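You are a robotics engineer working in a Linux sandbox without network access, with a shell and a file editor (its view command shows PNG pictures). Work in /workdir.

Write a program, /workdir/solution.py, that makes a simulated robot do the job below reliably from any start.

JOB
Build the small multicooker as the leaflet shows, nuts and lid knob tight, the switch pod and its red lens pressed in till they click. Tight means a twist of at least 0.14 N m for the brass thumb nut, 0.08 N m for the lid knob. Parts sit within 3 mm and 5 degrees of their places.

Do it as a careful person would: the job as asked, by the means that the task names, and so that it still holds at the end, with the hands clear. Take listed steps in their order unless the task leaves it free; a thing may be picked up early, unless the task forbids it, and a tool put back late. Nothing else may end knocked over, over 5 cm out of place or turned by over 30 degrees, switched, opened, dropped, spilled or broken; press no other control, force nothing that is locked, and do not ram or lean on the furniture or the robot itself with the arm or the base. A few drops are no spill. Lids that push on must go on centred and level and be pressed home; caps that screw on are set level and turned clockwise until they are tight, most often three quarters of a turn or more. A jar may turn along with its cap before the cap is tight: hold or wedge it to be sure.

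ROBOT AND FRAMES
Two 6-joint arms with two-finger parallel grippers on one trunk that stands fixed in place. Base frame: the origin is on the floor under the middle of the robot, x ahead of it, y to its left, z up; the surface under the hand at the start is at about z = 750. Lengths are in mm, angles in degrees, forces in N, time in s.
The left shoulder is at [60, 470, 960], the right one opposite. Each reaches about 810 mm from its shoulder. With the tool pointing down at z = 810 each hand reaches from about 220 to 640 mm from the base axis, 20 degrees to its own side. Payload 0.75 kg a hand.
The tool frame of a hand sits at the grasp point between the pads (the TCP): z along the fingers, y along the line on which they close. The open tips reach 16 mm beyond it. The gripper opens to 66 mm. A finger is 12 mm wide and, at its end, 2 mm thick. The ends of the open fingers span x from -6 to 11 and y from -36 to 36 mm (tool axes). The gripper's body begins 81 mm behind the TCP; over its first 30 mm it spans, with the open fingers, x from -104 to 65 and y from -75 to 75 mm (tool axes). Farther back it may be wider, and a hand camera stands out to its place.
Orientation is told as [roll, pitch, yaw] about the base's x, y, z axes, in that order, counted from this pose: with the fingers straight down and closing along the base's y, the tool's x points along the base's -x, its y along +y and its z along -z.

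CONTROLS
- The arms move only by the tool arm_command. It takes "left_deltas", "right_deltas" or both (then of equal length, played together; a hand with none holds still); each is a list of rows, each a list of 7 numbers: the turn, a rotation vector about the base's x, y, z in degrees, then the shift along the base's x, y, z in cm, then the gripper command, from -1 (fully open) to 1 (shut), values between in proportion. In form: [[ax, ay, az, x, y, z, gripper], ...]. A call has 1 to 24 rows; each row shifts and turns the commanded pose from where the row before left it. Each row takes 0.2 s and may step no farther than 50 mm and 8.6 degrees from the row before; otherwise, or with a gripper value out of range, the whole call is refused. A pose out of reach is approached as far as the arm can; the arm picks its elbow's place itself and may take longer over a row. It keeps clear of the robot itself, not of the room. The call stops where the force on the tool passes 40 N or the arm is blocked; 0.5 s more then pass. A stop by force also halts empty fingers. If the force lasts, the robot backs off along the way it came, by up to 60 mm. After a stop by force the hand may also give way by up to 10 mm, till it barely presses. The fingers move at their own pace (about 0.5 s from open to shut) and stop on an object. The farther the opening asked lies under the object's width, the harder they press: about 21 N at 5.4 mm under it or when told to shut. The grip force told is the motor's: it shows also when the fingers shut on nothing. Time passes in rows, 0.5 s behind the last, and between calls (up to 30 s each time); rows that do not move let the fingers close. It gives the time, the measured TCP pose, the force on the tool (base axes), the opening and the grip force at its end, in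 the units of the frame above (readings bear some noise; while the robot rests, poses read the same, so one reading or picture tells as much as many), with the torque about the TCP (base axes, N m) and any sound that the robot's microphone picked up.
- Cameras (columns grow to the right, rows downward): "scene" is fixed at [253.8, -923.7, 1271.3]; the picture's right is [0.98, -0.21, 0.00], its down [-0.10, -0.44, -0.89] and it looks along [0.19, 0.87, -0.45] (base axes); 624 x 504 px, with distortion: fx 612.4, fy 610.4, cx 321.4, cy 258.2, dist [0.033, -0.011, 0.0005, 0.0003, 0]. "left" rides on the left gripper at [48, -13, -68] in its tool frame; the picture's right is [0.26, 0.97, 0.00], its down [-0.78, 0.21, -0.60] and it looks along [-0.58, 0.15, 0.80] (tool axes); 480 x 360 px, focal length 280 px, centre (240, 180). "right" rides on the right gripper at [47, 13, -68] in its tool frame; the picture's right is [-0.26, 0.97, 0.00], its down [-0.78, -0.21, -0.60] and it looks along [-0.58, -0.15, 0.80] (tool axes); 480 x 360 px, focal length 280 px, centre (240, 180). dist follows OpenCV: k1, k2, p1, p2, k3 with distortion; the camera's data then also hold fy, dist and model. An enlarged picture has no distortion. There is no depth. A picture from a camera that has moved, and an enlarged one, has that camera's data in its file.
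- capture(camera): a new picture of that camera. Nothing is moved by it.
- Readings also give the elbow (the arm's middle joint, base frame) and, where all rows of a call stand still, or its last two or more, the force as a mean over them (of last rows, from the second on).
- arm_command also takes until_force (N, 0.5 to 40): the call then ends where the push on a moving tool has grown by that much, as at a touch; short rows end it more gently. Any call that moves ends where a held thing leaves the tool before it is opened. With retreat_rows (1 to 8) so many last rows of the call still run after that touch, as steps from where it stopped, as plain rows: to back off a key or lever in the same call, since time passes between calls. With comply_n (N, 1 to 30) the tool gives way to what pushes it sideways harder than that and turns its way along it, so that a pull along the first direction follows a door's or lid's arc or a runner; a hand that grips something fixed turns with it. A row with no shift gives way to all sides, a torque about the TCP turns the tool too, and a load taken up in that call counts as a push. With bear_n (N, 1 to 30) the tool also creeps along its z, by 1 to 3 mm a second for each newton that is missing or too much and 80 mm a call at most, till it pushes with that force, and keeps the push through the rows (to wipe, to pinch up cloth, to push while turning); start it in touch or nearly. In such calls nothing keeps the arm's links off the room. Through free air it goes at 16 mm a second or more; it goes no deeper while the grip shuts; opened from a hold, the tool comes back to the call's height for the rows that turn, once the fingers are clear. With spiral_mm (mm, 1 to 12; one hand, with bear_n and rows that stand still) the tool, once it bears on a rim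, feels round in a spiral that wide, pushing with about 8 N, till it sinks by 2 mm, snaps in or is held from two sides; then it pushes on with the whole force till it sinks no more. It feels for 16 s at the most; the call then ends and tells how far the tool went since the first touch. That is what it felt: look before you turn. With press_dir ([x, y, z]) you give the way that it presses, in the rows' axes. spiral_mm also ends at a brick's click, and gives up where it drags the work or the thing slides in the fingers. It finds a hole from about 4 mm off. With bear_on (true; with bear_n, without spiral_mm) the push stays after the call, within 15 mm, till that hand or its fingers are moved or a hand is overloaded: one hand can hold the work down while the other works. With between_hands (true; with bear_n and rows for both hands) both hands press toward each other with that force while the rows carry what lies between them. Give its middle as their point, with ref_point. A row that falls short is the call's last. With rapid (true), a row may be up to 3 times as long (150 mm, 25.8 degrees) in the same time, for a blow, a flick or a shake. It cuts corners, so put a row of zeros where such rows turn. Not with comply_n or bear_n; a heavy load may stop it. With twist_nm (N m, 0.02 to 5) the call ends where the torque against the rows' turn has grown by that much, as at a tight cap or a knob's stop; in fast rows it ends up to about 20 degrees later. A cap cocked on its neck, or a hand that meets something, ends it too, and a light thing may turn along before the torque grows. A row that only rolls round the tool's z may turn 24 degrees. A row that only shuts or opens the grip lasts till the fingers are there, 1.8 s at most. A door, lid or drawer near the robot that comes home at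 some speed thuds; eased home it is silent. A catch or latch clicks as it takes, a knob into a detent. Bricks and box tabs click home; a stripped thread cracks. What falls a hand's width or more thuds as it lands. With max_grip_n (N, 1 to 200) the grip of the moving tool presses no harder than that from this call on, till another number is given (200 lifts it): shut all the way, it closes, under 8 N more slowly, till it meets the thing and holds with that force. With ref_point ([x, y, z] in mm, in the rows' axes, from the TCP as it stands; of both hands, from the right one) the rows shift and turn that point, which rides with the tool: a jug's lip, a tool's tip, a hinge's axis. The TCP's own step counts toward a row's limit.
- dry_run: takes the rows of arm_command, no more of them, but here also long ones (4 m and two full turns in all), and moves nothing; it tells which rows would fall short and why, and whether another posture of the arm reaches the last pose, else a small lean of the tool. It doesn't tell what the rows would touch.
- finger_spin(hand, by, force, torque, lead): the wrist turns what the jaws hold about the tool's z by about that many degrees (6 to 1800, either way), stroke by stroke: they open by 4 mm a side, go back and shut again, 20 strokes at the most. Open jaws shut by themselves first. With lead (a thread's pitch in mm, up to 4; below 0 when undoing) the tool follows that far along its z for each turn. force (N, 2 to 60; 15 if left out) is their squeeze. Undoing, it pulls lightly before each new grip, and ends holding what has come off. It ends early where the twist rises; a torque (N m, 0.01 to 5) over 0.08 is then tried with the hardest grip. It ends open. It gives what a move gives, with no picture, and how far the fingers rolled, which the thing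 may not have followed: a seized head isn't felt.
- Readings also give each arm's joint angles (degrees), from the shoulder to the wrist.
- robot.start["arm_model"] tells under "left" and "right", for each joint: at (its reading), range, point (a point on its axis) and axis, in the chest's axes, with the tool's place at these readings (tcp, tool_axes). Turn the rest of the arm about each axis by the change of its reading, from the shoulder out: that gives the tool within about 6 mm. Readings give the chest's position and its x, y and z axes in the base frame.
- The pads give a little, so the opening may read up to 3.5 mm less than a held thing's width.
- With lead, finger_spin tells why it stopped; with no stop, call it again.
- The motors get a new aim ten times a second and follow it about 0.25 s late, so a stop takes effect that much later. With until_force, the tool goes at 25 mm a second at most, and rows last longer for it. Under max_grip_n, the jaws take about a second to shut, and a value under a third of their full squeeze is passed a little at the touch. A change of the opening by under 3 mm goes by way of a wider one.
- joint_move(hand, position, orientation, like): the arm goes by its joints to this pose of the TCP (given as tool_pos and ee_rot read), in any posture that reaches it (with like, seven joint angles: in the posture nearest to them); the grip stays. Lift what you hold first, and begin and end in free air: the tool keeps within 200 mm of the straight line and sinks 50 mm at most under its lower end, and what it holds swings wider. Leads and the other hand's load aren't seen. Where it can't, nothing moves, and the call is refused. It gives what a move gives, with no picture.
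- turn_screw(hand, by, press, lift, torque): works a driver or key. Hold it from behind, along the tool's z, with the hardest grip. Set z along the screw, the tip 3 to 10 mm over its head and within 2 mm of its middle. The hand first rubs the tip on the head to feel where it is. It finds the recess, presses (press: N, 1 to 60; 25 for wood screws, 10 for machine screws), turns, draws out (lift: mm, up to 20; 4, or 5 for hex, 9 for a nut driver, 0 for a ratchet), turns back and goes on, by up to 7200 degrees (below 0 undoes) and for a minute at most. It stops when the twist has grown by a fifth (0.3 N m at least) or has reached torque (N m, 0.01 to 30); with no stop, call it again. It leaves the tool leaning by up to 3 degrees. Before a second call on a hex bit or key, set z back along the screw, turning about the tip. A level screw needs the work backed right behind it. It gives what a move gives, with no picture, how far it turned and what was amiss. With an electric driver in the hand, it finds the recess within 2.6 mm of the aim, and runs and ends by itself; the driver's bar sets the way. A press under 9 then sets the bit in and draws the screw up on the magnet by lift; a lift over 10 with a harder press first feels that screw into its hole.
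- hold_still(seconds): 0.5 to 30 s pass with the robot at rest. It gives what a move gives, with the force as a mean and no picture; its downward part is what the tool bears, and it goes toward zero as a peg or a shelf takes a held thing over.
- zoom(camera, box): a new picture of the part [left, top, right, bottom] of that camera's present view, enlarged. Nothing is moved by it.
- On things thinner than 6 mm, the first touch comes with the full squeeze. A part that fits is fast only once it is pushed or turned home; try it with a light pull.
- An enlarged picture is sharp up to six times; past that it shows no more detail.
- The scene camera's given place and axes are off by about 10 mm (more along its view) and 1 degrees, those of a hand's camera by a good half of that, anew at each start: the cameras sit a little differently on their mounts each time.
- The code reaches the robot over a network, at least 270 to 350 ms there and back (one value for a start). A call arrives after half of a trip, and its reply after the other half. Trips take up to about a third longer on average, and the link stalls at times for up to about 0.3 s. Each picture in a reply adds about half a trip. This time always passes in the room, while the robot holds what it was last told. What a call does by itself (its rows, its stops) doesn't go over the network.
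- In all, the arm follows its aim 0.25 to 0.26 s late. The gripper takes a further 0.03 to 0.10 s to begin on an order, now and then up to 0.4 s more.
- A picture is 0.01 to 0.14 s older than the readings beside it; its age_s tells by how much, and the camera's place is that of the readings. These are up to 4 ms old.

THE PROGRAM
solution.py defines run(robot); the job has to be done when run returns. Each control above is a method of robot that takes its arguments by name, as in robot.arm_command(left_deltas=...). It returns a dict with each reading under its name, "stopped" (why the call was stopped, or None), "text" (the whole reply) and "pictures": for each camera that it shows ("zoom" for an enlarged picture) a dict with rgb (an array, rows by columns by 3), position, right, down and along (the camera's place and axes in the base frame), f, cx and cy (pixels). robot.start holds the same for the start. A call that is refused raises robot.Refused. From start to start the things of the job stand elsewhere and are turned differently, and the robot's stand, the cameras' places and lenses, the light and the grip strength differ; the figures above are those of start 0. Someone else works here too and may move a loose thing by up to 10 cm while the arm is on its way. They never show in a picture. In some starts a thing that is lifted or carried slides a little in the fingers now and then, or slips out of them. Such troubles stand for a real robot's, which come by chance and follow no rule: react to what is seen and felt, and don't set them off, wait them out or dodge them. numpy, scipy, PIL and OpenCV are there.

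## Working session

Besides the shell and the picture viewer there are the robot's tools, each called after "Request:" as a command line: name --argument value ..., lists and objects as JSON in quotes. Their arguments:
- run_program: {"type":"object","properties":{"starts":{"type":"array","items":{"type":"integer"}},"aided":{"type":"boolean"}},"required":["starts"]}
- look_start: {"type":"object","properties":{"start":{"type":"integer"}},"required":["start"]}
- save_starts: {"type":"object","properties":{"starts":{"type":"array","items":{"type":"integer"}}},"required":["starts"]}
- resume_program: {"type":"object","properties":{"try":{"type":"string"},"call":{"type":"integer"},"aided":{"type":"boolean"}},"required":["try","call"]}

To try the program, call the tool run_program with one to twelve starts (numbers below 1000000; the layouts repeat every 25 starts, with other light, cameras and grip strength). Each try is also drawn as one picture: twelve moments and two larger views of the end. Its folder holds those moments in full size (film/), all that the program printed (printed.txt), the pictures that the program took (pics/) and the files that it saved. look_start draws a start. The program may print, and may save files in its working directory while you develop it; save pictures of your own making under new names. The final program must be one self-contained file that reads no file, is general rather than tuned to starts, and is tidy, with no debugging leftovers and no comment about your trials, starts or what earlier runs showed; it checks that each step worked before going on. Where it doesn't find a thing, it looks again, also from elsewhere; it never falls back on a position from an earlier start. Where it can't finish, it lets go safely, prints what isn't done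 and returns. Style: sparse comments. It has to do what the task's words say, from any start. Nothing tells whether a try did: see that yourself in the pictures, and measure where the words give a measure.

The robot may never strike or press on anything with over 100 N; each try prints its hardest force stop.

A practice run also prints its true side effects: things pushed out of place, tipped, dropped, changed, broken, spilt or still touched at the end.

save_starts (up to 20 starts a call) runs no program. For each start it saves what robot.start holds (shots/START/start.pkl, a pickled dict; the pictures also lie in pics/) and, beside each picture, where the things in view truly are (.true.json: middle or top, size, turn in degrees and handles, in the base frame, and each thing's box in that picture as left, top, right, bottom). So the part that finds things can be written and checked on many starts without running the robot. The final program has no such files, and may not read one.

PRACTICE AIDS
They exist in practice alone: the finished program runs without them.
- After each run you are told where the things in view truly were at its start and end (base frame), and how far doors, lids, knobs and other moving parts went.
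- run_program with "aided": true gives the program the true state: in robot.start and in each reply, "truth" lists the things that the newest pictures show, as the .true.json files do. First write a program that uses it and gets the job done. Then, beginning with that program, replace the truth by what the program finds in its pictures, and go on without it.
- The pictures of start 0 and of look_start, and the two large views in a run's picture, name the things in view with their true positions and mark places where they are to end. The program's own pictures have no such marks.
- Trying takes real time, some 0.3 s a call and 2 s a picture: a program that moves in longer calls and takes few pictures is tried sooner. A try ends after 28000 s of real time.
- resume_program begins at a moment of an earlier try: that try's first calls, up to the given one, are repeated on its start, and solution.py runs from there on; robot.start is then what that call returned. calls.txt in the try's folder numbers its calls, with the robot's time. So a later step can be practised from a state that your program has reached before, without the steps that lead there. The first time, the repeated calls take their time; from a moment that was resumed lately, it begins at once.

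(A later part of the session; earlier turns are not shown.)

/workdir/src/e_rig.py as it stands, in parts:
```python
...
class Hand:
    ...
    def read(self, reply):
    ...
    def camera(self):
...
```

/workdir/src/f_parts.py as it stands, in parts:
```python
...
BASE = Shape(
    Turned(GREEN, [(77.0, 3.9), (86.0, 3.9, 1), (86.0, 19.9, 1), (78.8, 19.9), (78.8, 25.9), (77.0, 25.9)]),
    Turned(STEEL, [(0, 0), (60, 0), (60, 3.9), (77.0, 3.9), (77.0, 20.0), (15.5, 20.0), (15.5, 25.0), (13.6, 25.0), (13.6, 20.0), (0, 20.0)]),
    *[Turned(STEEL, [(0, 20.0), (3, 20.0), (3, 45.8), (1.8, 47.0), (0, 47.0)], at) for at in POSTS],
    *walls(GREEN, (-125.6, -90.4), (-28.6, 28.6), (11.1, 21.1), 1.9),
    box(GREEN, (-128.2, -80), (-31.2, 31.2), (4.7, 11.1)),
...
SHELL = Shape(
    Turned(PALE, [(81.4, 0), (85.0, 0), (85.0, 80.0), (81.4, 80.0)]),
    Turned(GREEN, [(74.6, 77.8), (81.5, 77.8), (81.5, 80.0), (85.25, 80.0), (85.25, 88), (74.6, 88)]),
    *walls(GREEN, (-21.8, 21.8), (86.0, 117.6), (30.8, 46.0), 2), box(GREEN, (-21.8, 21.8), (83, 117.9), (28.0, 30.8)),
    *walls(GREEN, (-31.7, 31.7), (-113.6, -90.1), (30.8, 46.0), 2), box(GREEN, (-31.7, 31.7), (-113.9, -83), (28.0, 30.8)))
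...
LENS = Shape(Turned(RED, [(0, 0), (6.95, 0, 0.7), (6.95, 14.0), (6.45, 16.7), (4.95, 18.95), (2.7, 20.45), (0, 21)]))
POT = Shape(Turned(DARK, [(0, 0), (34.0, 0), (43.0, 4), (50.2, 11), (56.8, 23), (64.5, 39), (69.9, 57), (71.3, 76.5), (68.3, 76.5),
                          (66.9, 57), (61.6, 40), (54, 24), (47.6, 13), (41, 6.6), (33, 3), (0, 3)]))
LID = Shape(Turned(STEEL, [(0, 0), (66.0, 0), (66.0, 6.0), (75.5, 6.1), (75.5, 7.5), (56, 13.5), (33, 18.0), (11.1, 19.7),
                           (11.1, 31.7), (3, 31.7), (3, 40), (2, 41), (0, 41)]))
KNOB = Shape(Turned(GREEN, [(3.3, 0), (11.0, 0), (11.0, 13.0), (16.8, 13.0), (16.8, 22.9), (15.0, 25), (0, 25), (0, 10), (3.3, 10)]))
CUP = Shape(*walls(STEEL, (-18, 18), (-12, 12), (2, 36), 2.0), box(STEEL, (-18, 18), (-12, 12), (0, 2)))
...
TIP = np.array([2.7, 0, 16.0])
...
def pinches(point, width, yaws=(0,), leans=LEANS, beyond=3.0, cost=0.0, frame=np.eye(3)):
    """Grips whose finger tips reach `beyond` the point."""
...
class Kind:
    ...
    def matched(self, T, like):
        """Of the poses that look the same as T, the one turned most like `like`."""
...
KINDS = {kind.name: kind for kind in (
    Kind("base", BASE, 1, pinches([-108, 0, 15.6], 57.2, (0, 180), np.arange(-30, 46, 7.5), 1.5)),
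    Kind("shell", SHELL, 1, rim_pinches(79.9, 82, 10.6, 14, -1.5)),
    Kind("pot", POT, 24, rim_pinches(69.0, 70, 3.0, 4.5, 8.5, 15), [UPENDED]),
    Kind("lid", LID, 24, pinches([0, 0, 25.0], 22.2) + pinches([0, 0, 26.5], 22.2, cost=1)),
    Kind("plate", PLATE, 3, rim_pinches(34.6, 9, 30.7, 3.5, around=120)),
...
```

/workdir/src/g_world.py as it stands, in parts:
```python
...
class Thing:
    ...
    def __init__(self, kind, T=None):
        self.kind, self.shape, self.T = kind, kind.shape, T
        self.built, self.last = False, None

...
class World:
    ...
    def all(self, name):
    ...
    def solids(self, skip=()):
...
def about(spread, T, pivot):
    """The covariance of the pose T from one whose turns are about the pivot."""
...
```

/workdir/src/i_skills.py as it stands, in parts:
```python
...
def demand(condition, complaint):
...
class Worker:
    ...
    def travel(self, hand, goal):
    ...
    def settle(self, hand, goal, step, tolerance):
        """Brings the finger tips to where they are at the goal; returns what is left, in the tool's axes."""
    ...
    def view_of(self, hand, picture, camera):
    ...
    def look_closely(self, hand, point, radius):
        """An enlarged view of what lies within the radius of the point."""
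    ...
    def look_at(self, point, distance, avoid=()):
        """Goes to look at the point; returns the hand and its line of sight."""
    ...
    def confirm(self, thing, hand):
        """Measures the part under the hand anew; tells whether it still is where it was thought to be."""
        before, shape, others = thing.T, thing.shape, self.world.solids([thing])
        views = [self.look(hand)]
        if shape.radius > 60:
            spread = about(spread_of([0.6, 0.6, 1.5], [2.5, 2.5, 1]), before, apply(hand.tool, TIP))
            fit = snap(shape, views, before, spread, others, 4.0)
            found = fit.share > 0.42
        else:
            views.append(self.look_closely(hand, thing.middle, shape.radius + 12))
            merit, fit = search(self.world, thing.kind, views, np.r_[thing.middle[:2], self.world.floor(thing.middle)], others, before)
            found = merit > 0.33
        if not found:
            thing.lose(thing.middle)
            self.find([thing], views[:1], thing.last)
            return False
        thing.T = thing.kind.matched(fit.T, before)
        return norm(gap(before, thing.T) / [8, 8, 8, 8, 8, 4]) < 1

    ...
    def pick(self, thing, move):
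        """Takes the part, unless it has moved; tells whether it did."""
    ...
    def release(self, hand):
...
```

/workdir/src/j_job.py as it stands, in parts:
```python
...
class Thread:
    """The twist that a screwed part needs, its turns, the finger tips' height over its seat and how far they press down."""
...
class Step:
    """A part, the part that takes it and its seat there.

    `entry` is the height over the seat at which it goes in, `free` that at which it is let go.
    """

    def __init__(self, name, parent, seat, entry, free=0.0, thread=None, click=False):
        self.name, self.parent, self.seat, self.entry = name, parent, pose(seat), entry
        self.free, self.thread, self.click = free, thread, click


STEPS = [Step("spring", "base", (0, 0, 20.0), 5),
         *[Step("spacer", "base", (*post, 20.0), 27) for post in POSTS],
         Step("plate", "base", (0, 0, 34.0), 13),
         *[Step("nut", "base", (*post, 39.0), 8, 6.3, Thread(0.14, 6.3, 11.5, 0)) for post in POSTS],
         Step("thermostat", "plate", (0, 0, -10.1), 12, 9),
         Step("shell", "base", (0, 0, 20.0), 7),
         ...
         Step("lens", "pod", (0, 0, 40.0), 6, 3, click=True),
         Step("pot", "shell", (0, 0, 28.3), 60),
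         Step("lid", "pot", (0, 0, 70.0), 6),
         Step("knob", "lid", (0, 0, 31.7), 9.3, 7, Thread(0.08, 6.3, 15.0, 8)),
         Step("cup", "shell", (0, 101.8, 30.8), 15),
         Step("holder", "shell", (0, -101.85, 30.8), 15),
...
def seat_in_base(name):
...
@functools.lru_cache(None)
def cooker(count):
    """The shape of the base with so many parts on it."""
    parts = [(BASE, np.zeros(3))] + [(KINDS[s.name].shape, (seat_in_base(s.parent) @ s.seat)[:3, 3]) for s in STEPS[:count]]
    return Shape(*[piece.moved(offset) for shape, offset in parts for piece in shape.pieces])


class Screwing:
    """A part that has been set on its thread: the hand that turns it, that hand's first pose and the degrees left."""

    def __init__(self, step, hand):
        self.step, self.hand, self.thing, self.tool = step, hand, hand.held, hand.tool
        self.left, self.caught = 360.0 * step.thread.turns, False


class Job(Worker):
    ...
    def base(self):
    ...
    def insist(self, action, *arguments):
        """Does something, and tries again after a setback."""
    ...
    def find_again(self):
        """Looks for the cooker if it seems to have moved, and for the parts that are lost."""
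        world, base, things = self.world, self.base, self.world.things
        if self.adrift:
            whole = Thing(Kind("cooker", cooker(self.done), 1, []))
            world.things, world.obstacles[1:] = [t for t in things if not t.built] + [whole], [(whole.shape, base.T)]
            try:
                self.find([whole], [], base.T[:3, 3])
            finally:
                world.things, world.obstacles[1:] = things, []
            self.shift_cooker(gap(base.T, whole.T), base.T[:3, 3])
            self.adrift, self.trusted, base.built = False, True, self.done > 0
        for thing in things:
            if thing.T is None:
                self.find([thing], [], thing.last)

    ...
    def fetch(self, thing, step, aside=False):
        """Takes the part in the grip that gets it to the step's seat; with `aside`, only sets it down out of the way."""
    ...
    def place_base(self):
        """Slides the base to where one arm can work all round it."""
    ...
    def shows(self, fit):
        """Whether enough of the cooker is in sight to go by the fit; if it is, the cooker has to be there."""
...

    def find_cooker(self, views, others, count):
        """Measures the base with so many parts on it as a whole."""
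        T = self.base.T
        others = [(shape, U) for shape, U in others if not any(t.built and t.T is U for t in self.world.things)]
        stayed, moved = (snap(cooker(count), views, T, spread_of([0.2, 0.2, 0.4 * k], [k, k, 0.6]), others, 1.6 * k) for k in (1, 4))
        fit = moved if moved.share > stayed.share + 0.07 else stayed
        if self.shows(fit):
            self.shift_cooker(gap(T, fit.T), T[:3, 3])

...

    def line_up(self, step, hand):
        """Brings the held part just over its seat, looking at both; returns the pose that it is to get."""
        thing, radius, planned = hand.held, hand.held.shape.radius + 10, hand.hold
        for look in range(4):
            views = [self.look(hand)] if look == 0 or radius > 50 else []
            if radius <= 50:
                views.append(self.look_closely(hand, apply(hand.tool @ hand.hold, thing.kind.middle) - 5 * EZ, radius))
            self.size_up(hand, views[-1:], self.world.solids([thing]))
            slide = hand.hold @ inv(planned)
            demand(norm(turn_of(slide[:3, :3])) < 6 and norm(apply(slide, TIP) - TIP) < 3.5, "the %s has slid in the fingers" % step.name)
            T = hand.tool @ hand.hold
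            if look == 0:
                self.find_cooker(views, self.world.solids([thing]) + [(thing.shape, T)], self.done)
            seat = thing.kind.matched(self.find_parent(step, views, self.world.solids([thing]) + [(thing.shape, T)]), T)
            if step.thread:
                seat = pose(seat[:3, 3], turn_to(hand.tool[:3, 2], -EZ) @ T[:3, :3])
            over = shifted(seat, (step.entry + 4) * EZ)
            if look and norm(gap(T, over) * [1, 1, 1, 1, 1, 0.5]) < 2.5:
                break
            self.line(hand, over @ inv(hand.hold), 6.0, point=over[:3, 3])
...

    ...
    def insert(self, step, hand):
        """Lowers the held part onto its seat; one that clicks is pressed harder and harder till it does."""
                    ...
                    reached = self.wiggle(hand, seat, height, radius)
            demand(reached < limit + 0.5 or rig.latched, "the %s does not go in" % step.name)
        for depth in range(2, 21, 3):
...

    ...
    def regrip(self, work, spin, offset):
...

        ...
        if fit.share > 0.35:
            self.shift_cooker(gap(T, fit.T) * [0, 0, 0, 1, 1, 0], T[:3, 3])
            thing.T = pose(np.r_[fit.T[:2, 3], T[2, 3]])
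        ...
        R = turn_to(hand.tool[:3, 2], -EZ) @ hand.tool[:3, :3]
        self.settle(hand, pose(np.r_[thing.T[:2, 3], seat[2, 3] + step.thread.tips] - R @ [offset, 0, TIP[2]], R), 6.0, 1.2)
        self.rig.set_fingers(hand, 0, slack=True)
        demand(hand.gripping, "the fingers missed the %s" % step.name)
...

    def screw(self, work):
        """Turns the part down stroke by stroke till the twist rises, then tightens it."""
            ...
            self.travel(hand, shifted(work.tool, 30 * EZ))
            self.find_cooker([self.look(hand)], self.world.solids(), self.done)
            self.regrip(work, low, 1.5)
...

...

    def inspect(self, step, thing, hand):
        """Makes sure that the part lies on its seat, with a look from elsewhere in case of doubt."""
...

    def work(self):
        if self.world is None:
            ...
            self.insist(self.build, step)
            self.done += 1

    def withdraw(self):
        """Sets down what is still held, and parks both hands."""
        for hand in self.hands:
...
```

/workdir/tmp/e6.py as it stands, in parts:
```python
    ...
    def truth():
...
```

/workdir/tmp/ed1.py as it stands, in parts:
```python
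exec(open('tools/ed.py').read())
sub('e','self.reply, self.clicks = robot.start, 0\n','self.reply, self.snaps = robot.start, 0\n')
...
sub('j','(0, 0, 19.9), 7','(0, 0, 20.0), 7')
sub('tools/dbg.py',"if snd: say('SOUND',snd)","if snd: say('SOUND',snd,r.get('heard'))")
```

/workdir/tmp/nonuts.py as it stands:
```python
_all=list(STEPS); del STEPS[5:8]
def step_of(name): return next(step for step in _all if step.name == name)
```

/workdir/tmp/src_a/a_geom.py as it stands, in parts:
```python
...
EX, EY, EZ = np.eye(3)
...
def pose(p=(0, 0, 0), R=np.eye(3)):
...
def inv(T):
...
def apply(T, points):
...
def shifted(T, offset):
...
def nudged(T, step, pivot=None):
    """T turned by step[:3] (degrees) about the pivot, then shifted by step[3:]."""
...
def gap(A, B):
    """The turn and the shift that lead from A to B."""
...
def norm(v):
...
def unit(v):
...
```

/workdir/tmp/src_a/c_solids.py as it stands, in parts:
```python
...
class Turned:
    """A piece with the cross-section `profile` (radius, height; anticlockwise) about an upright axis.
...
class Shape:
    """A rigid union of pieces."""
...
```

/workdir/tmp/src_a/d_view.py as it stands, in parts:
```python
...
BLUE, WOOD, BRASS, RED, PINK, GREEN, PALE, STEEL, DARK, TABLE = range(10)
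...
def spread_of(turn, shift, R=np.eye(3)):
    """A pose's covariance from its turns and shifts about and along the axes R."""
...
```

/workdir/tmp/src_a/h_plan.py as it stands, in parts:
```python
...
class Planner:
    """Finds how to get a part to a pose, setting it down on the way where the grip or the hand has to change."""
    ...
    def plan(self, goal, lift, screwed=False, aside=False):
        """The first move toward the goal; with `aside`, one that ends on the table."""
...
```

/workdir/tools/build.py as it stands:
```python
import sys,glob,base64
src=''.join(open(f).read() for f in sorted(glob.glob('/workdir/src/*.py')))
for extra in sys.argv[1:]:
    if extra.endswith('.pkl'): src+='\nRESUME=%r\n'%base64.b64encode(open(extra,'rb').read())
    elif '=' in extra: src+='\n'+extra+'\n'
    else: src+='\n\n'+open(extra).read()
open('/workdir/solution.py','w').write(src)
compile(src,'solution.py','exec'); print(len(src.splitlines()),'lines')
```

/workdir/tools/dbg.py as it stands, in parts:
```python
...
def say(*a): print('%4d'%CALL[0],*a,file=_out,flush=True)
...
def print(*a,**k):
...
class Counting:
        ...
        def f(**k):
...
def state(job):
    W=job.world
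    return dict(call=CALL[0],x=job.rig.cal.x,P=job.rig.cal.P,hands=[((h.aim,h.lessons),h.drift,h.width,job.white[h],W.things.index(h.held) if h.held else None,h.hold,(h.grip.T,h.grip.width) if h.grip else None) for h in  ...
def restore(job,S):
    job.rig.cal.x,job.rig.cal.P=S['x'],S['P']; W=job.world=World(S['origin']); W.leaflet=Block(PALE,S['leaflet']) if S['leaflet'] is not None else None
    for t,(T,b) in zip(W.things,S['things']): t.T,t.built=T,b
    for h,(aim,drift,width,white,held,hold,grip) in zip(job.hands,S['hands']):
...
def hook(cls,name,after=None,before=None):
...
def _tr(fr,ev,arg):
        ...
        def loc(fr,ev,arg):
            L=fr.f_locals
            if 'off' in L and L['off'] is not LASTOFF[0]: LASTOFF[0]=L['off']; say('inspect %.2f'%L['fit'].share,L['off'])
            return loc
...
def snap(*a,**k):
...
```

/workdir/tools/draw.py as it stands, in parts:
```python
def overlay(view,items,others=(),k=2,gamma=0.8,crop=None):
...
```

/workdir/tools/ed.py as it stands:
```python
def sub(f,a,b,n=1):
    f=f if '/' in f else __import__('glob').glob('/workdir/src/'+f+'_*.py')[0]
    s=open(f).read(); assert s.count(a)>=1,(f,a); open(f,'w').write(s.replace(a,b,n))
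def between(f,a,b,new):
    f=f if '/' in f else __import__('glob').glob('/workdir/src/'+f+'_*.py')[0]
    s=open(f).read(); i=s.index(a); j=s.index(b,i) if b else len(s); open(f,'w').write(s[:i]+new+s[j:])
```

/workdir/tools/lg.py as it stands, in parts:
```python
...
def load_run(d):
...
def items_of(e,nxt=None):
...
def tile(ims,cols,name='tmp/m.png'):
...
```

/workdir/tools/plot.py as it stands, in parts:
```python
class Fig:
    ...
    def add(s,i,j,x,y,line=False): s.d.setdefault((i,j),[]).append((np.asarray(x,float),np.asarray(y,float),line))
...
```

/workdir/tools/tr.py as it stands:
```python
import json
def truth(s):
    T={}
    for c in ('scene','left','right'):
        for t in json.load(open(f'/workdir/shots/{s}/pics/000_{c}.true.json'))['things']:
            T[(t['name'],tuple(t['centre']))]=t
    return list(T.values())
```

View /workdir/tmp/m.png

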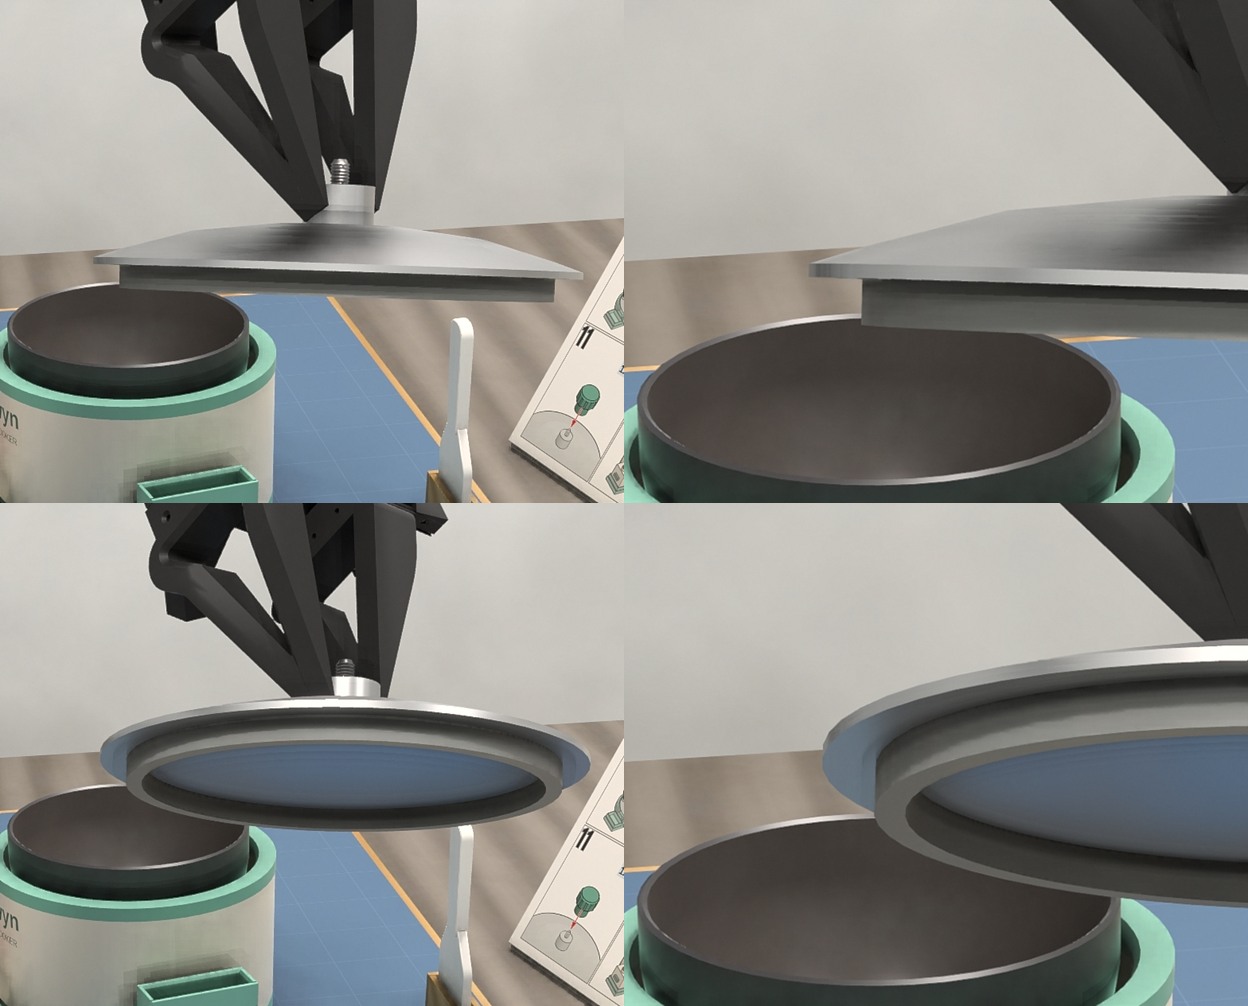

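```bash
cd /workdir && cat > tmp/x1.py <<'EOF'
exec(open('/workdir/tools/dev.py').read())
seen=set()
for s in range(12):
  for t in truth(s):
    if t['name'] not in seen and not t.get('tilt',0)>2: seen.add(t['name']); print(s,{k:v for k,v in t.items() if k!='box'})
o=pickle.load(open('runs/033_start0/lid.pkl','rb'))
im=o[0][0]['rgb']
M=cv2.getRotationMatrix2D((339,270),1.75,1); im=cv2.warpAffine(im,M,im.shape[1::-1],flags=cv2.INTER_CUBIC)
c=cv2.resize(im[140:320,80:600],None,fx=3,fy=3,interpolation=cv2.INTER_CUBIC)
cv2.imwrite('tmp/m.png',c[...,::-1])
EOF
python tmp/x1.py
```

```text
0 {'name': 'ceramic spacer', 'centre': [336.0, 174.0, 769.0], 'size': [15.0, 15.0, 14.0], 'yaw': -58.0, 'tilt': 0, 'foot_top_z': [762.0, 776.0]}
0 {'name': 'coil spring', 'centre': [495.0, 175.0, 770.0], 'size': [24.0, 23.0, 16.0], 'yaw': 6.0, 'tilt': 0, 'foot_top_z': [762.0, 778.0]}
0 {'name': 'heating plate', 'centre': [348.0, 380.0, 769.0], 'size': [133.0, 123.0, 14.0], 'yaw': -90.0, 'tilt': 0, 'foot_top_z': [762.0, 776.0]}
0 {'name': 'round thermostat', 'centre': [387.0, 153.0, 774.0], 'size': [32.0, 32.0, 24.0], 'yaw': 61.0, 'tilt': 0, 'foot_top_z': [762.0, 785.0]}
0 {'name': 'cooker shell', 'centre': [535.0, 332.0, 806.0], 'size': [233.0, 169.0, 88.0], 'yaw': -90.0, 'tilt': 0, 'foot_top_z': [762.0, 850.0]}
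0 {'name': 'small black pot', 'centre': [557.0, -160.0, 800.0], 'size': [143.0, 143.0, 76.0], 'yaw': -166.0, 'tilt': 0, 'foot_top_z': [762.0, 838.0]}
0 {'name': 'steel lid', 'centre': [337.0, -390.0, 782.0], 'size': [150.0, 150.0, 41.0], 'yaw': -115.0, 'tilt': 0, 'foot_top_z': [762.0, 803.0]}
0 {'name': 'drip cup', 'centre': [594.0, -439.0, 768.0], 'size': [24.0, 36.0, 36.0], 'yaw': -92.0, 'tilt': 0, 'foot_top_z': [750.0, 786.0]}
0 {'name': 'paddle holder', 'centre': [613.0, -385.0, 785.0], 'size': [16.0, 56.0, 46.0], 'yaw': -19.0, 'tilt': 0, 'foot_top_z': [762.0, 808.0]}
0 {'name': 'rice paddle', 'centre': [593.0, 29.0, 829.0], 'size': [46.0, 8.0, 135.0], 'yaw': -90.0, 'tilt': 1, 'foot_top_z': [762.0, 897.0]}
0 {'name': 'brass thumb nut', 'centre': [430.0, -95.0, 771.0], 'size': [20.0, 19.0, 18.0], 'yaw': 12.0, 'tilt': 0, 'foot_top_z': [762.0, 780.0]}
0 {'name': 'switch pod', 'centre': [596.0, -304.0, 785.0], 'size': [50.0, 35.0, 46.0], 'yaw': -12.0, 'tilt': 0, 'foot_top_z': [762.0, 808.0]}
2 {'name': 'pilot lens', 'centre': [398.0, -63.0, 772.0], 'size': [14.0, 14.0, 21.0], 'yaw': 176.0, 'tilt': 0, 'foot_top_z': [762.0, 783.0]}
2 {'name': 'lid knob', 'centre': [498.0, -331.0, 774.0], 'size': [34.0, 34.0, 25.0], 'yaw': 67.0, 'tilt': 0, 'foot_top_z': [762.0, 787.0]}
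```

View /workdir/tmp/m.png

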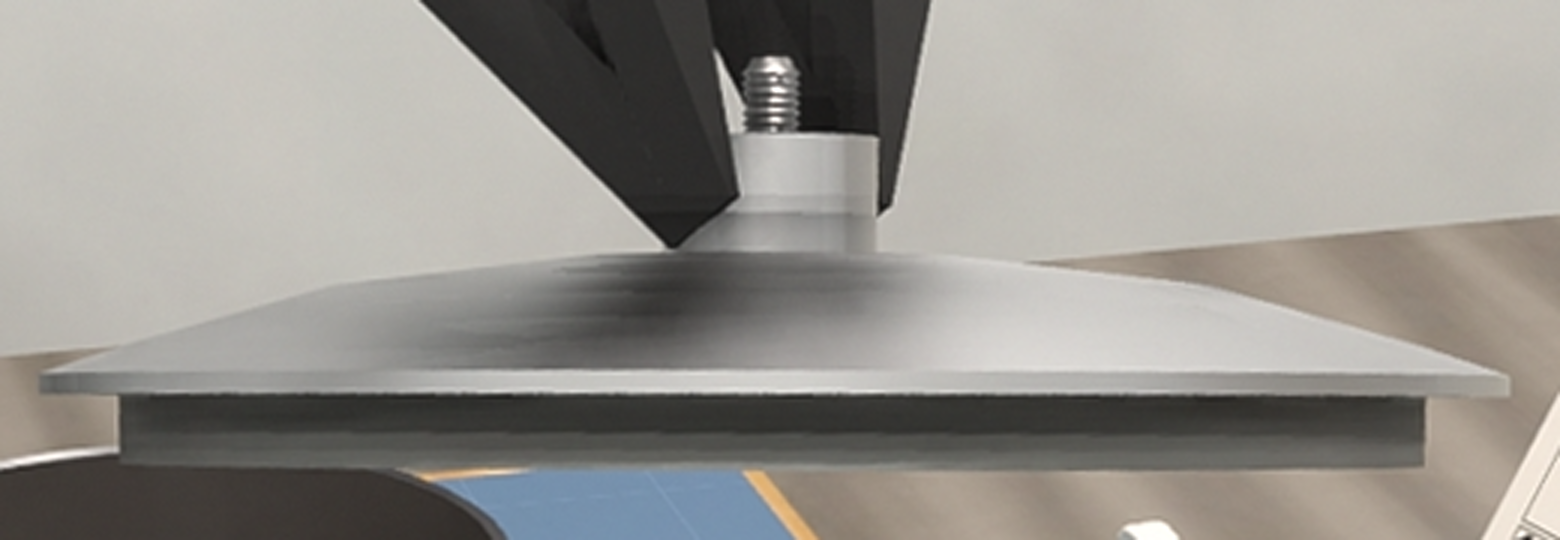

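```bash
cd /workdir && rm -rf tmp/src_b && cp -r src tmp/src_b && cat > tmp/e1.py <<'EOF'
exec(open('tools/ed.py').read())
between('f','LID = Shape','KNOB = Shape','''LID = Shape(Turned(STEEL, [(0, 0), (66.9, 0), (66.9, 7.0), (75.1, 7.0), (75.1, 9.0), (45.2, 18.0), (11.0, 21.2),
                           (11.0, 33.1), (3, 33.1), (3, 40), (2, 41), (0, 41)]))
''')
sub('f','pinches([0, 0, 25.0], 22.2) + pinches([0, 0, 26.5], 22.2, cost=1)','pinches([0, 0, 26.5], 22) + pinches([0, 0, 28.0], 22, cost=1)')
sub('f','(71.3, 76.5), (68.3, 76.5)','(71.4, 76.3), (68.4, 76.3)')
sub('g','self.built, self.last = False, None','self.built, self.loose, self.last = False, False, None')
sub('i','''        if not found:
            thing.lose''','''        if thing.built and not found:
            return True
        if not found:
            thing.lose''')
sub('j','''    `entry` is the height over the seat at which it goes in, `free` that at which it is let go.
''','''    `entry` is the height over the seat at which it goes in, `free` that at which it is let go.
    A `loose` part has so much play that it has to be centred by sight.
''')
sub('j','thread=None, click=False):','thread=None, click=False, loose=False):')
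sub('j','self.free, self.thread, self.click = free, thread, click','self.free, self.thread, self.click, self.loose = free, thread, click, loose')
between('j','         Step("pot"','         Step("cup"','''         Step("pot", "shell", (0, 0, 28.3), 60, loose=True),
         Step("lid", "pot", (0, 0, 69.3), 7, loose=True),
         Step("knob", "lid", (0, 0, 33.1), 7.9, 6.3, Thread(0.08, 6.3, 15.0, 8), loose=True),
''')
between('j','def cooker(count)','class Screwing','''def cooker(count, loose=False):
    """The shape of the base with the parts of so many steps on it, the loose ones only if asked for."""
    parts = [(BASE, np.zeros(3))] + [(KINDS[s.name].shape, (seat_in_base(s.parent) @ s.seat)[:3, 3])
                                     for s in STEPS[:count] if loose or not s.loose]
    return Shape(*[piece.moved(offset) for shape, offset in parts for piece in shape.pieces])


''')
sub('j','cooker(self.done), 1, []','cooker(self.done, True), 1, []')
between('j','    def find_cooker','    def line_up','''    def find_cooker(self, views, others):
        """Measures the base with what is firm on it as a whole."""
        T = self.base.T
        others = [(shape, U) for shape, U in others if not any(t.built and not t.loose and t.T is U for t in self.world.things)]
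        stayed, moved = (snap(cooker(self.done), views, T, spread_of([0.2, 0.2, 0.4 * k], [k, k, 0.6]), others, 1.6 * k) for k in (1, 4))
        fit = moved if moved.share > stayed.share + 0.07 else stayed
        if self.shows(fit):
            self.shift_cooker(gap(T, fit.T), T[:3, 3])

    def find_parent(self, step, views, others):
        """Measures the part that has the step's seat, and lets what is built follow it; returns the seat's pose."""
        parent = self.world.all(step.parent)[0]
        others = [(shape, T) for shape, T in others if shape is not parent.shape]
        play = 2.0 if parent.loose else 1.0
        spread = about(spread_of([0.25, 0.25, 0.5], [play, play, 0.5]), parent.T, self.seat(step)[:3, 3])
        fit = snap(parent.shape, views, parent.T, spread, others, 2 * play)
        if fit.length < 150 or fit.share < 0.3:
            return self.seat(step)
        self.shift_cooker(gap(parent.T, fit.T), parent.T[:3, 3], parent.loose)
        return fit.T @ step.seat

    def shift_cooker(self, change, pivot, only_loose=False):
        for thing in self.world.things:
            if thing.built and (thing.loose or not only_loose):
                thing.T = nudged(thing.T, change * [0, 0, 1, 1, 1, 0], pivot)

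''')
sub('j','+ [(thing.shape, T)], self.done)','+ [(thing.shape, T)])')
sub('j','self.world.solids(), self.done)','self.world.solids())')
sub('j','''            demand(reached < limit + 0.5 or rig.latched, "the''','''            demand(reached < limit + 0.5 or rig.latched or step.name == "lid", "the''')
sub('j','self.shift_cooker(gap(T, fit.T) * [0, 0, 0, 1, 1, 0], T[:3, 3])','self.shift_cooker(gap(T, fit.T) * [0, 0, 0, 1, 1, 0], T[:3, 3], step.loose)')
sub('j','''        self.settle(hand, pose(np.r_[thing.T[:2, 3], seat[2, 3] + step.thread.tips] - R @ [offset, 0, TIP[2]], R), 6.0, 1.2)
''','''        aim = np.r_[thing.T[:2, 3], seat[2, 3] + step.thread.tips] - R @ [offset, 0, TIP[2]]
        if step.loose:
            aim += np.clip(self.off_axis(thing) + R @ [offset, 0, 0], -1.5, 1.5)
        self.settle(hand, pose(aim, R), 6.0, 1.2)
''')
between('j','    def inspect','    def work','''    def off_axis(self, thing):
        """The shift that brings the part onto the cooker's axis."""
        return (self.world.all("shell")[0].T - thing.T)[:3, 3] * [1, 1, 0]

    def inspect(self, step, thing, hand):
        """Tells whether the part lies on its seat, with a look from elsewhere in case of doubt."""
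        shape, views, sights = thing.shape, [], []
        for look in range(2):
            if look or shape.radius > 60 or step.loose:
                hand, _ = self.look_at(thing.middle, 130 + shape.radius, sights)
            sights.append(unit(thing.middle - hand.camera[:3, 3]))
            views.append(self.look(hand))
            if shape.radius < 50:
                views.append(self.look_closely(hand, thing.middle, shape.radius + 14))
            self.find_cooker(views, self.world.solids())
            self.find_parent(step, views, self.world.solids())
            seat, others = thing.kind.matched(self.seat(step), thing.T), self.world.solids([thing])
            play = 2.5 if step.loose else 1.0
            seated = snap(shape, views, seat, spread_of([0.2, 0.2, 1], [play, play, 0.6]), others, 2 * play)
            Ts = [shifted(seated.T, EZ * height) for height in np.arange(0, min(step.entry, 30) + 3, 4.0)]
            fit = max((snap(shape, views, T, about(spread_of(2, [play, play, 2.5]), T, apply(T, thing.kind.middle)), others, 2.0)
                       for T in Ts), key=lambda f: f.share)
            off, thing.T = gap(seated.T, fit.T), fit.T
            lifted = off[5] + np.radians(norm(off[:2])) * norm(thing.kind.hull[:, :2]).max()
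            if seated.share > 0.35 and (lifted < 3.5 or seated.share > fit.share - 0.03) and norm(gap(seat, seated.T)[3:]) < 2.6 * play:
                thing.T = pose(np.r_[seated.T[:2, 3], seat[2, 3]], self.seat(step)[:3, :3])
                return True
        return False

    def centre(self, step, thing):
        """Shifts a loose part till it is on the cooker's axis."""
        for _ in range(4):
            off = self.off_axis(thing)
            if norm(off) < 1.3:
                return
            move = Planner(self.world, self.hands, thing, self.kept).plan(shifted(thing.T, off), 0)
            if self.pick(thing, move):
                self.settle(move.hand, shifted(thing.T, off) @ inv(move.hand.hold), 3.0, 0.6)
                self.release(move.hand)
            self.inspect(step, thing, move.hand)

    def mount(self, step):
        """Fetches a part for the step and sets it on its seat; returns the part and the hand that still holds it."""
        loose = [thing for thing in self.world.all(step.name) if not thing.built]
        held = [hand.held for hand in self.hands if hand.held in loose]
        thing = (held or sorted(loose, key=lambda t: norm(t.middle - self.seat(step)[:3, 3])))[0]
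        move = self.fetch(thing, step)
        self.travel(move.hand, shifted(move.goal, (step.entry - step.free + 12) * EZ) @ inv(move.hand.hold))
        self.insert(step, move.hand)
        return thing, move.hand

    def build(self, step):
        self.find_again()
        if not self.base.built:
            self.place_base()
        thing, hand = (self.screwing.thing, self.screwing.hand) if self.screwing else self.mount(step)
        if step.thread:
            self.screwing = self.screwing or Screwing(step, hand)
            self.screw(self.screwing)
        self.release(hand)
        demand(self.rig.latched or not step.click, "the %s has come loose again" % step.name)
        if not self.inspect(step, thing, hand):
            if step.name == "lid":
                pot = self.world.all("pot")[0]
                pot.T = pose(np.r_[thing.T[:2, 3] + 2.5 * unit(thing.T[:2, 2]), pot.T[2, 3]])
            demand(step.click or (step.thread and self.screwing.left < 500), "the %s is not on its seat" % step.name)
            thing.T = self.seat(step)
        thing.built, thing.loose = True, step.loose
        self.screwing, self.trusted = None, False

''')
sub('j','''            self.done += 1
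''','''            self.done += 1
            if step.loose:
                self.insist(self.centre, step, self.world.all(step.name)[0])
''')
sub('tools/dbg.py',"things=[(t.T,t.built) for t in W.things]","things=[(t.T,t.built) for t in W.things]")
sub('tools/dbg.py',"t.T,t.built=T,b","t.T,t.built,t.loose=T,b,b and t.kind.name in ('pot','lid','knob')")
sub('tools/dbg.py',"""say('inspect %.2f'%L['fit'].share,L['off'])""","""say('inspect %.2f/%.2f'%(L['seated'].share,L['fit'].share),gap(L['seat'],L['seated'].T)[2:],L['off'])""")
open('tools/dbg.py','a').write('''hook(Job,'off_axis',lambda s,r,c,t:say('  off axis',t.kind.name,r[:2]))
''')
EOF
python tmp/e1.py && python tools/build.py tools/dbg.py runs/029_start0/state_245.pkl tmp/nonuts.py STRICT=2 STOP=10
```

```text
2448 lines
```

Request:
resume_program --try "029_start0" --call 245

```text
start 0: the program ran to its end; ended at 682 s after 94 calls; force stops 0; side effects: none; picture: runs/034_start0/film.png
truly, at the start (base frame, mm): ceramic spacer middle [336.0, 174.0, 769.0], turned -58.0 degrees; ceramic spacer middle [300.0, 142.0, 769.0], turned -96.0 degrees; ceramic spacer middle [590.0, 161.0, 769.0], turned 115.0 degrees; coil spring middle [495.0, 175.0, 770.0], turned 6.0 degrees; heating plate middle [348.0, 380.0, 769.0], turned -90.0 degrees; round thermostat middle [387.0, 153.0, 774.0], turned 61.0 degrees; cooker shell middle [535.0, 332.0, 806.0], turned -90.0 degrees; small black pot middle [557.0, -160.0, 800.0], turned -166.0 degrees; steel lid middle [337.0, -390.0, 782.0], turned -115.0 degrees; drip cup middle [594.0, -439.0, 768.0], turned -92.0 degrees; paddle holder middle [613.0, -385.0, 785.0], turned -19.0 degrees; rice paddle middle [593.0, 29.0, 829.0], turned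 -90.0 degrees; brass thumb nut middle [430.0, -95.0, 771.0], turned 12.0 degrees; brass thumb nut middle [288.0, 22.0, 771.0], turned -64.0 degrees; brass thumb nut middle [406.0, -258.0, 771.0], turned 176.0 degrees; switch pod middle [596.0, -304.0, 785.0], turned -12.0 degrees
truly, at the end (base frame, mm): cooker shell middle [407.0, 88.0, 826.0], turned -80.0 degrees; small black pot middle [406.0, 83.0, 848.0], turned -121.0 degrees; steel lid middle [337.0, -390.0, 782.0], turned -115.0 degrees; drip cup middle [594.0, -439.0, 768.0], turned -92.0 degrees; paddle holder middle [613.0, -385.0, 785.0], turned -19.0 degrees; rice paddle middle [593.0, 29.0, 829.0], turned -90.0 degrees; brass thumb nut middle [430.0, -95.0, 771.0], turned 12.0 degrees; brass thumb nut middle [403.0, 281.0, 771.0], turned -35.0 degrees; brass thumb nut middle [406.0, -258.0, 771.0], turned 176.0 degrees; switch pod middle [298.0, 67.0, 797.0], turned -80.0 degrees; pilot lens middle [301.0, 67.0, 825.0], turned -74.0 degrees; lid knob middle [290.0, -157.0, 774.0], turned 53.0 degrees; cooker base middle [387.0, 83.0, 785.0], turned -79.0 degrees; cooker kit board middle [450.0, 30.0, 769.0], turned -90.0 degrees; multicooker leaflet middle [818.0, -22.0, 883.0], turned -78.0 degrees
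done 10 calls 339 t=681 cpu=25 wall=241
```

```bash
cd /workdir && cat runs/034_start0/trace.txt
```

```text
 245 ===== pot t=0 cpu=3 wall=1
 245 PICK pot right [ 561. -160.  799.] tilt 16 -> seat tilt 17
 248 travel right [ 491. -132.  902.] err [-0.1 -0.  -0.3 -0.8 -2.4  0.8]
 249 confirm pot True [-0.7 -0.3  0.  -1.4 -1.4  2.6] tilt 1 drift [-0.   0.   0.  -0.2 -0.2 -0. ]
 250   settle [0.4 1.8 1.1] 1
 252   settle [ 0.4 -0.3  0.8] 2
 253 picked True open 4.2 of 3.0
 254 travel right [349.  54. 965.] err [-0.4  0.4  0.4 -2.6  0.1 -2.6]
 255   size_up 0.55 len 766 [ 1.3  0.9  2.5  5.6  0.1 -2.1] open 4.2
 255   cooker 0.48/0.49 len 1617 [ 0.  -0.3 -0.5  0.7  0.1 -0.1] [ 0.1 -0.4 -0.3  0.7  0.7 -0.2]
 255   parent 0.61 len 448 [-0.  -0.2 -0.  -1.5  1.   0.2]
 257   size_up 0.55 len 774 [ 1.6  1.5  2.6  6.7 -0.2 -2.4] open 4.2
 257   parent 0.70 len 418 [ 0.1 -0.3  0.  -0.1  0.4 -0.2]
 259   size_up 0.55 len 766 [ 1.3  1.   2.6  5.8  0.2 -2. ] open 4.2
 259   parent 0.70 len 433 [ 0.1 -0.2  0.   0.1 -0.7 -0.2]
 261   size_up 0.54 len 766 [ 1.2  0.8  2.6  5.5  0.4 -1.9] open 4.2
 261   parent 0.63 len 415 [ 0.1 -0.2  0.  -0.2  0.4 -0.2]
 261 lined up [-0.2  0.6 -0.  -1.6 -1.  61.4]
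 262   touch [ 0.1 -0.   0.1  0.8 -0.9  3.8] F [ 3.5  6.  -1.2]
 263   wiggle 1.2 55.5 [-0.2 -0.1 -0.4  2.3 -3.  51.6] [ 4.3  7.5 -2. ]
 264   touch [ 0.2  0.1 -0.1  0.5 -0.7  2.4] F [0.  0.8 3.5]
 266   touch [ 0.5 -0.2 -0.3  2.   0.7  3.6] F [ 0.5  0.8 -2. ]
 269 travel left [388. 102. 977.] err [-0.  -0.  -0.3 -2.4 -1.9 -0.2]
 270   cooker 0.43/0.52 len 2169 [-0.1 -0.   0.2  0.7 -0.3  0.3] [-0.  -0.1  1.2  0.6 -0.4  0.2]
 270   parent 0.69 len 1160 [-0.3 -0.2  0.3 -0.8  1.   0.5]
 270 inspect 0.82/0.83 [ 0.   1.9  2.1 -1. ] [ 0.1  0.1 -0.   0.  -0.  -0.3]
 270 built pot
 270   off axis pot [-1.9 -2.1]
 270 PICK pot left [414.  89. 849.] tilt 9 -> seat tilt 9
 271 travel left [364. 149. 952.] err [ 0.1  0.4  0.4  1.7  2.  -2.3]
 272 confirm pot True [ 0.3 -0.   0.   0.1  0.1 -0.8] tilt 0 drift [-0.1 -0.   0.   0.  -0.5 -0.2]
 273   settle [ 2.   0.2 -0.8] 1
 274   settle [-0.3 -0.2 -1. ] 1
 275 picked True open 3.6 of 3.0
 280   settle [0.2 0.2 0.1] 5
 282   touch [-0.1 -0.1 -0.2  0.2  0.   1.9] F [-0.2  0.5 -2.3]
 284 travel left [401.  60. 976.] err [-0.2 -0.4 -0.5 -0.3 -0.4  0.9]
 285   cooker 0.42/0.64 len 2111 [ 0.  -0.  -0.4  0.7 -0.7 -0.6] [ 0.5  0.  -0.7  1.4 -1.3  0.5]
 285   parent 0.73 len 1459 [ 0.5 -0.3  0.8 -0.8  0.8  0.5]
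 285 inspect 0.57/0.63 [ 0.   1.6 -1.6  0.4] [ 0.2 -2.1  0.   1.8  0.3 -0.6]
 285   off axis pot [-1.5  1.6]
 285 PICK pot left [414.  85. 849.] tilt 9 -> seat tilt 9
 286 travel left [365. 145. 952.] err [ 0.   0.  -0.  -1.1 -0.4 -1.6]
 287 confirm pot True [ 1.2 -0.1  0.  -0.7  1.6  0.1] tilt 1 drift [-0.1 -0.  -0.   0.  -0.4  0. ]
 288   settle [-1.5 -0.4 -0.1] 1
 291   settle [-0.3 -0.5 -0.5] 3
 292 picked True open 3.5 of 3.0
 296   settle [-0.2 -0.4 -0.5] 4
 298   touch [-0.1 -0.   0.1  0.7 -0.7  1.4] F [-0.1  0.9 -3.1]
 300 travel left [400.  61. 977.] err [-0.1 -0.2 -0.2  2.1 -1.  -0. ]
 301   cooker 0.45/0.57 len 1994 [-0.2  0.2 -0.4  0.7 -1.1  0.8] [ 0.3  0.1 -0.8  0.1 -1.6 -0. ]
 301   parent 0.66 len 1382 [ 0.4  0.5  0.3 -1.   1.  -0.1]
 301 inspect 0.58/0.65 [ 0.   2.9 -0.8  0.8] [-1.3 -1.4 -0.   0.7 -0.9  0.6]
 301   off axis pot [-2.9  0.8]
 301 PICK pot right [414.  85. 849.] tilt 9 -> seat tilt 9
 303 travel right [373.  20. 952.] err [-0.2  0.3 -0.3 -3.6  0.3 -1.5]
 304 confirm pot True [1.5 0.4 0.  1.2 0.7 0.2] tilt 2 drift [-0.  -0.  -0.  -0.1 -0.2  0.2]
 307   settle [ 1.6 -0.6  2.4] 3
 308   settle [0.8 0.4 1. ] 1
 309 picked True open 2.5 of 3.0
 314   settle [-1.7  1.1 -0.7] 5
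 316   touch [ 0.4 -0.3  0.   0.8  0.9  1.5] F [ 0.8  0.  -2.6]
 319 travel left [386. 102. 976.] err [ 0.4  0.3 -0.1  0.7  0.6 -0.4]
 320   cooker 0.61/0.61 len 2388 [-0.2 -0.1 -0.4  1.7 -1.3  0.6] [-0.2 -0.1 -0.6  1.6 -1.4  0.5]
 320   parent 0.72 len 1385 [-0.3 -0.1 -0.2 -1.2  1.5  0.4]
 320 inspect 0.86/0.86 [ 0.   1.8  1.2 -1. ] [ 0.1  0.1  0.   0.1 -0.  -0.4]
 320   off axis pot [-1.8 -1.2]
 320 PICK pot left [414.  87. 849.] tilt 9 -> seat tilt 9
 321 travel left [365. 148. 952.] err [ 0.1  0.3  0.1  1.1  2.5 -2.3]
 322 confirm pot True [ 1.2  0.   0.  -1.7  0.2  0.7] tilt 1 drift [-0.1  0.   0.  -0.1 -0.3 -0.2]
 323   settle [ 0.1 -0.7 -1.4] 1
 328   settle [-0.2  0.5  1.8] 5
 329 picked True open 3.7 of 3.0
 334   settle [ 1.1 -0.4  1. ] 5
 336   touch [-0.1 -0.1 -0.1  0.1 -0.7  0.8] F [-0.7 -0.2 -3.9]
 338 travel left [399.  60. 979.] err [-0.3 -0.2 -0.6 -0.1 -4.2  1.1]
 339   cooker 0.41/0.62 len 2149 [ 0.2 -0.1  0.1  0.4 -0.8 -0.4] [ 0.1 -0.3 -0.4  0.9 -2.2  0.5]
 339   parent 0.75 len 1412 [ 0.4 -0.2  0.4 -1.4  1.2  0.4]
 339 inspect 0.77/0.77 [-0.  -1.1 -2.9 -1. ] [-0.   0.3  0.  -0.2  0.1 -0.3]
 339 ===== lid t=681 cpu=25 wall=241
 339 ===== end t=681 cpu=25 wall=241
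```

```bash
cd /workdir && cat > tmp/x1.py <<'EOF'
exec(open('/workdir/tools/dev.py').read())
L,S=load_run('034_start0'); ks=sorted(L)
ims=[]
for k in (259,285):
    e=L[k]; nx=L[[j for j in ks if j>k][0]]
    v=view_of(e)
    it=[(s,T) for s,T in items_of(e,nx) if s in (POT,SHELL)]
    ims+= [cv2.resize(v.rgb,None,fx=2,fy=2,interpolation=cv2.INTER_CUBIC)[:480,:760],overlay(v,it,k=2)[:480,:760]]
tile(ims,2)
EOF
python tmp/x1.py; cat tools/draw.py
```

```text
def overlay(view,items,others=(),k=2,gamma=0.8,crop=None):
    im=cv2.resize((255*(view.rgb/255)**gamma).astype(np.uint8),None,fx=k,fy=k,interpolation=cv2.INTER_CUBIC)
    cols=[(255,0,0),(255,255,0),(255,0,255),(0,255,255),(255,128,0)]
    for n,(sh,T) in enumerate(items):
        L=view.lines(sh,T,list(others)+[it for m,it in enumerate(items) if m!=n])
        a=view.project(apply(T,L[:,:3]-0.15*L[:,3:6]))*k-.5; b=view.project(apply(T,L[:,:3]+0.15*L[:,3:6]))*k-.5
        for p,q in zip(a,b): cv2.line(im,tuple((p*16).astype(int).tolist()),tuple((q*16).astype(int).tolist()),cols[n%5],1,cv2.LINE_AA,4)
    if crop is not None:
        c=view.project(np.array(crop[0]))*k; w,h=crop[1]*k,crop[1]*k*3//4
        x0=int(np.clip(c[0]-w//2,0,im.shape[1]-w)); y0=int(np.clip(c[1]-h//2,0,im.shape[0]-h)); im=im[y0:y0+h,x0:x0+w]
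    return np.ascontiguousarray(im)
```

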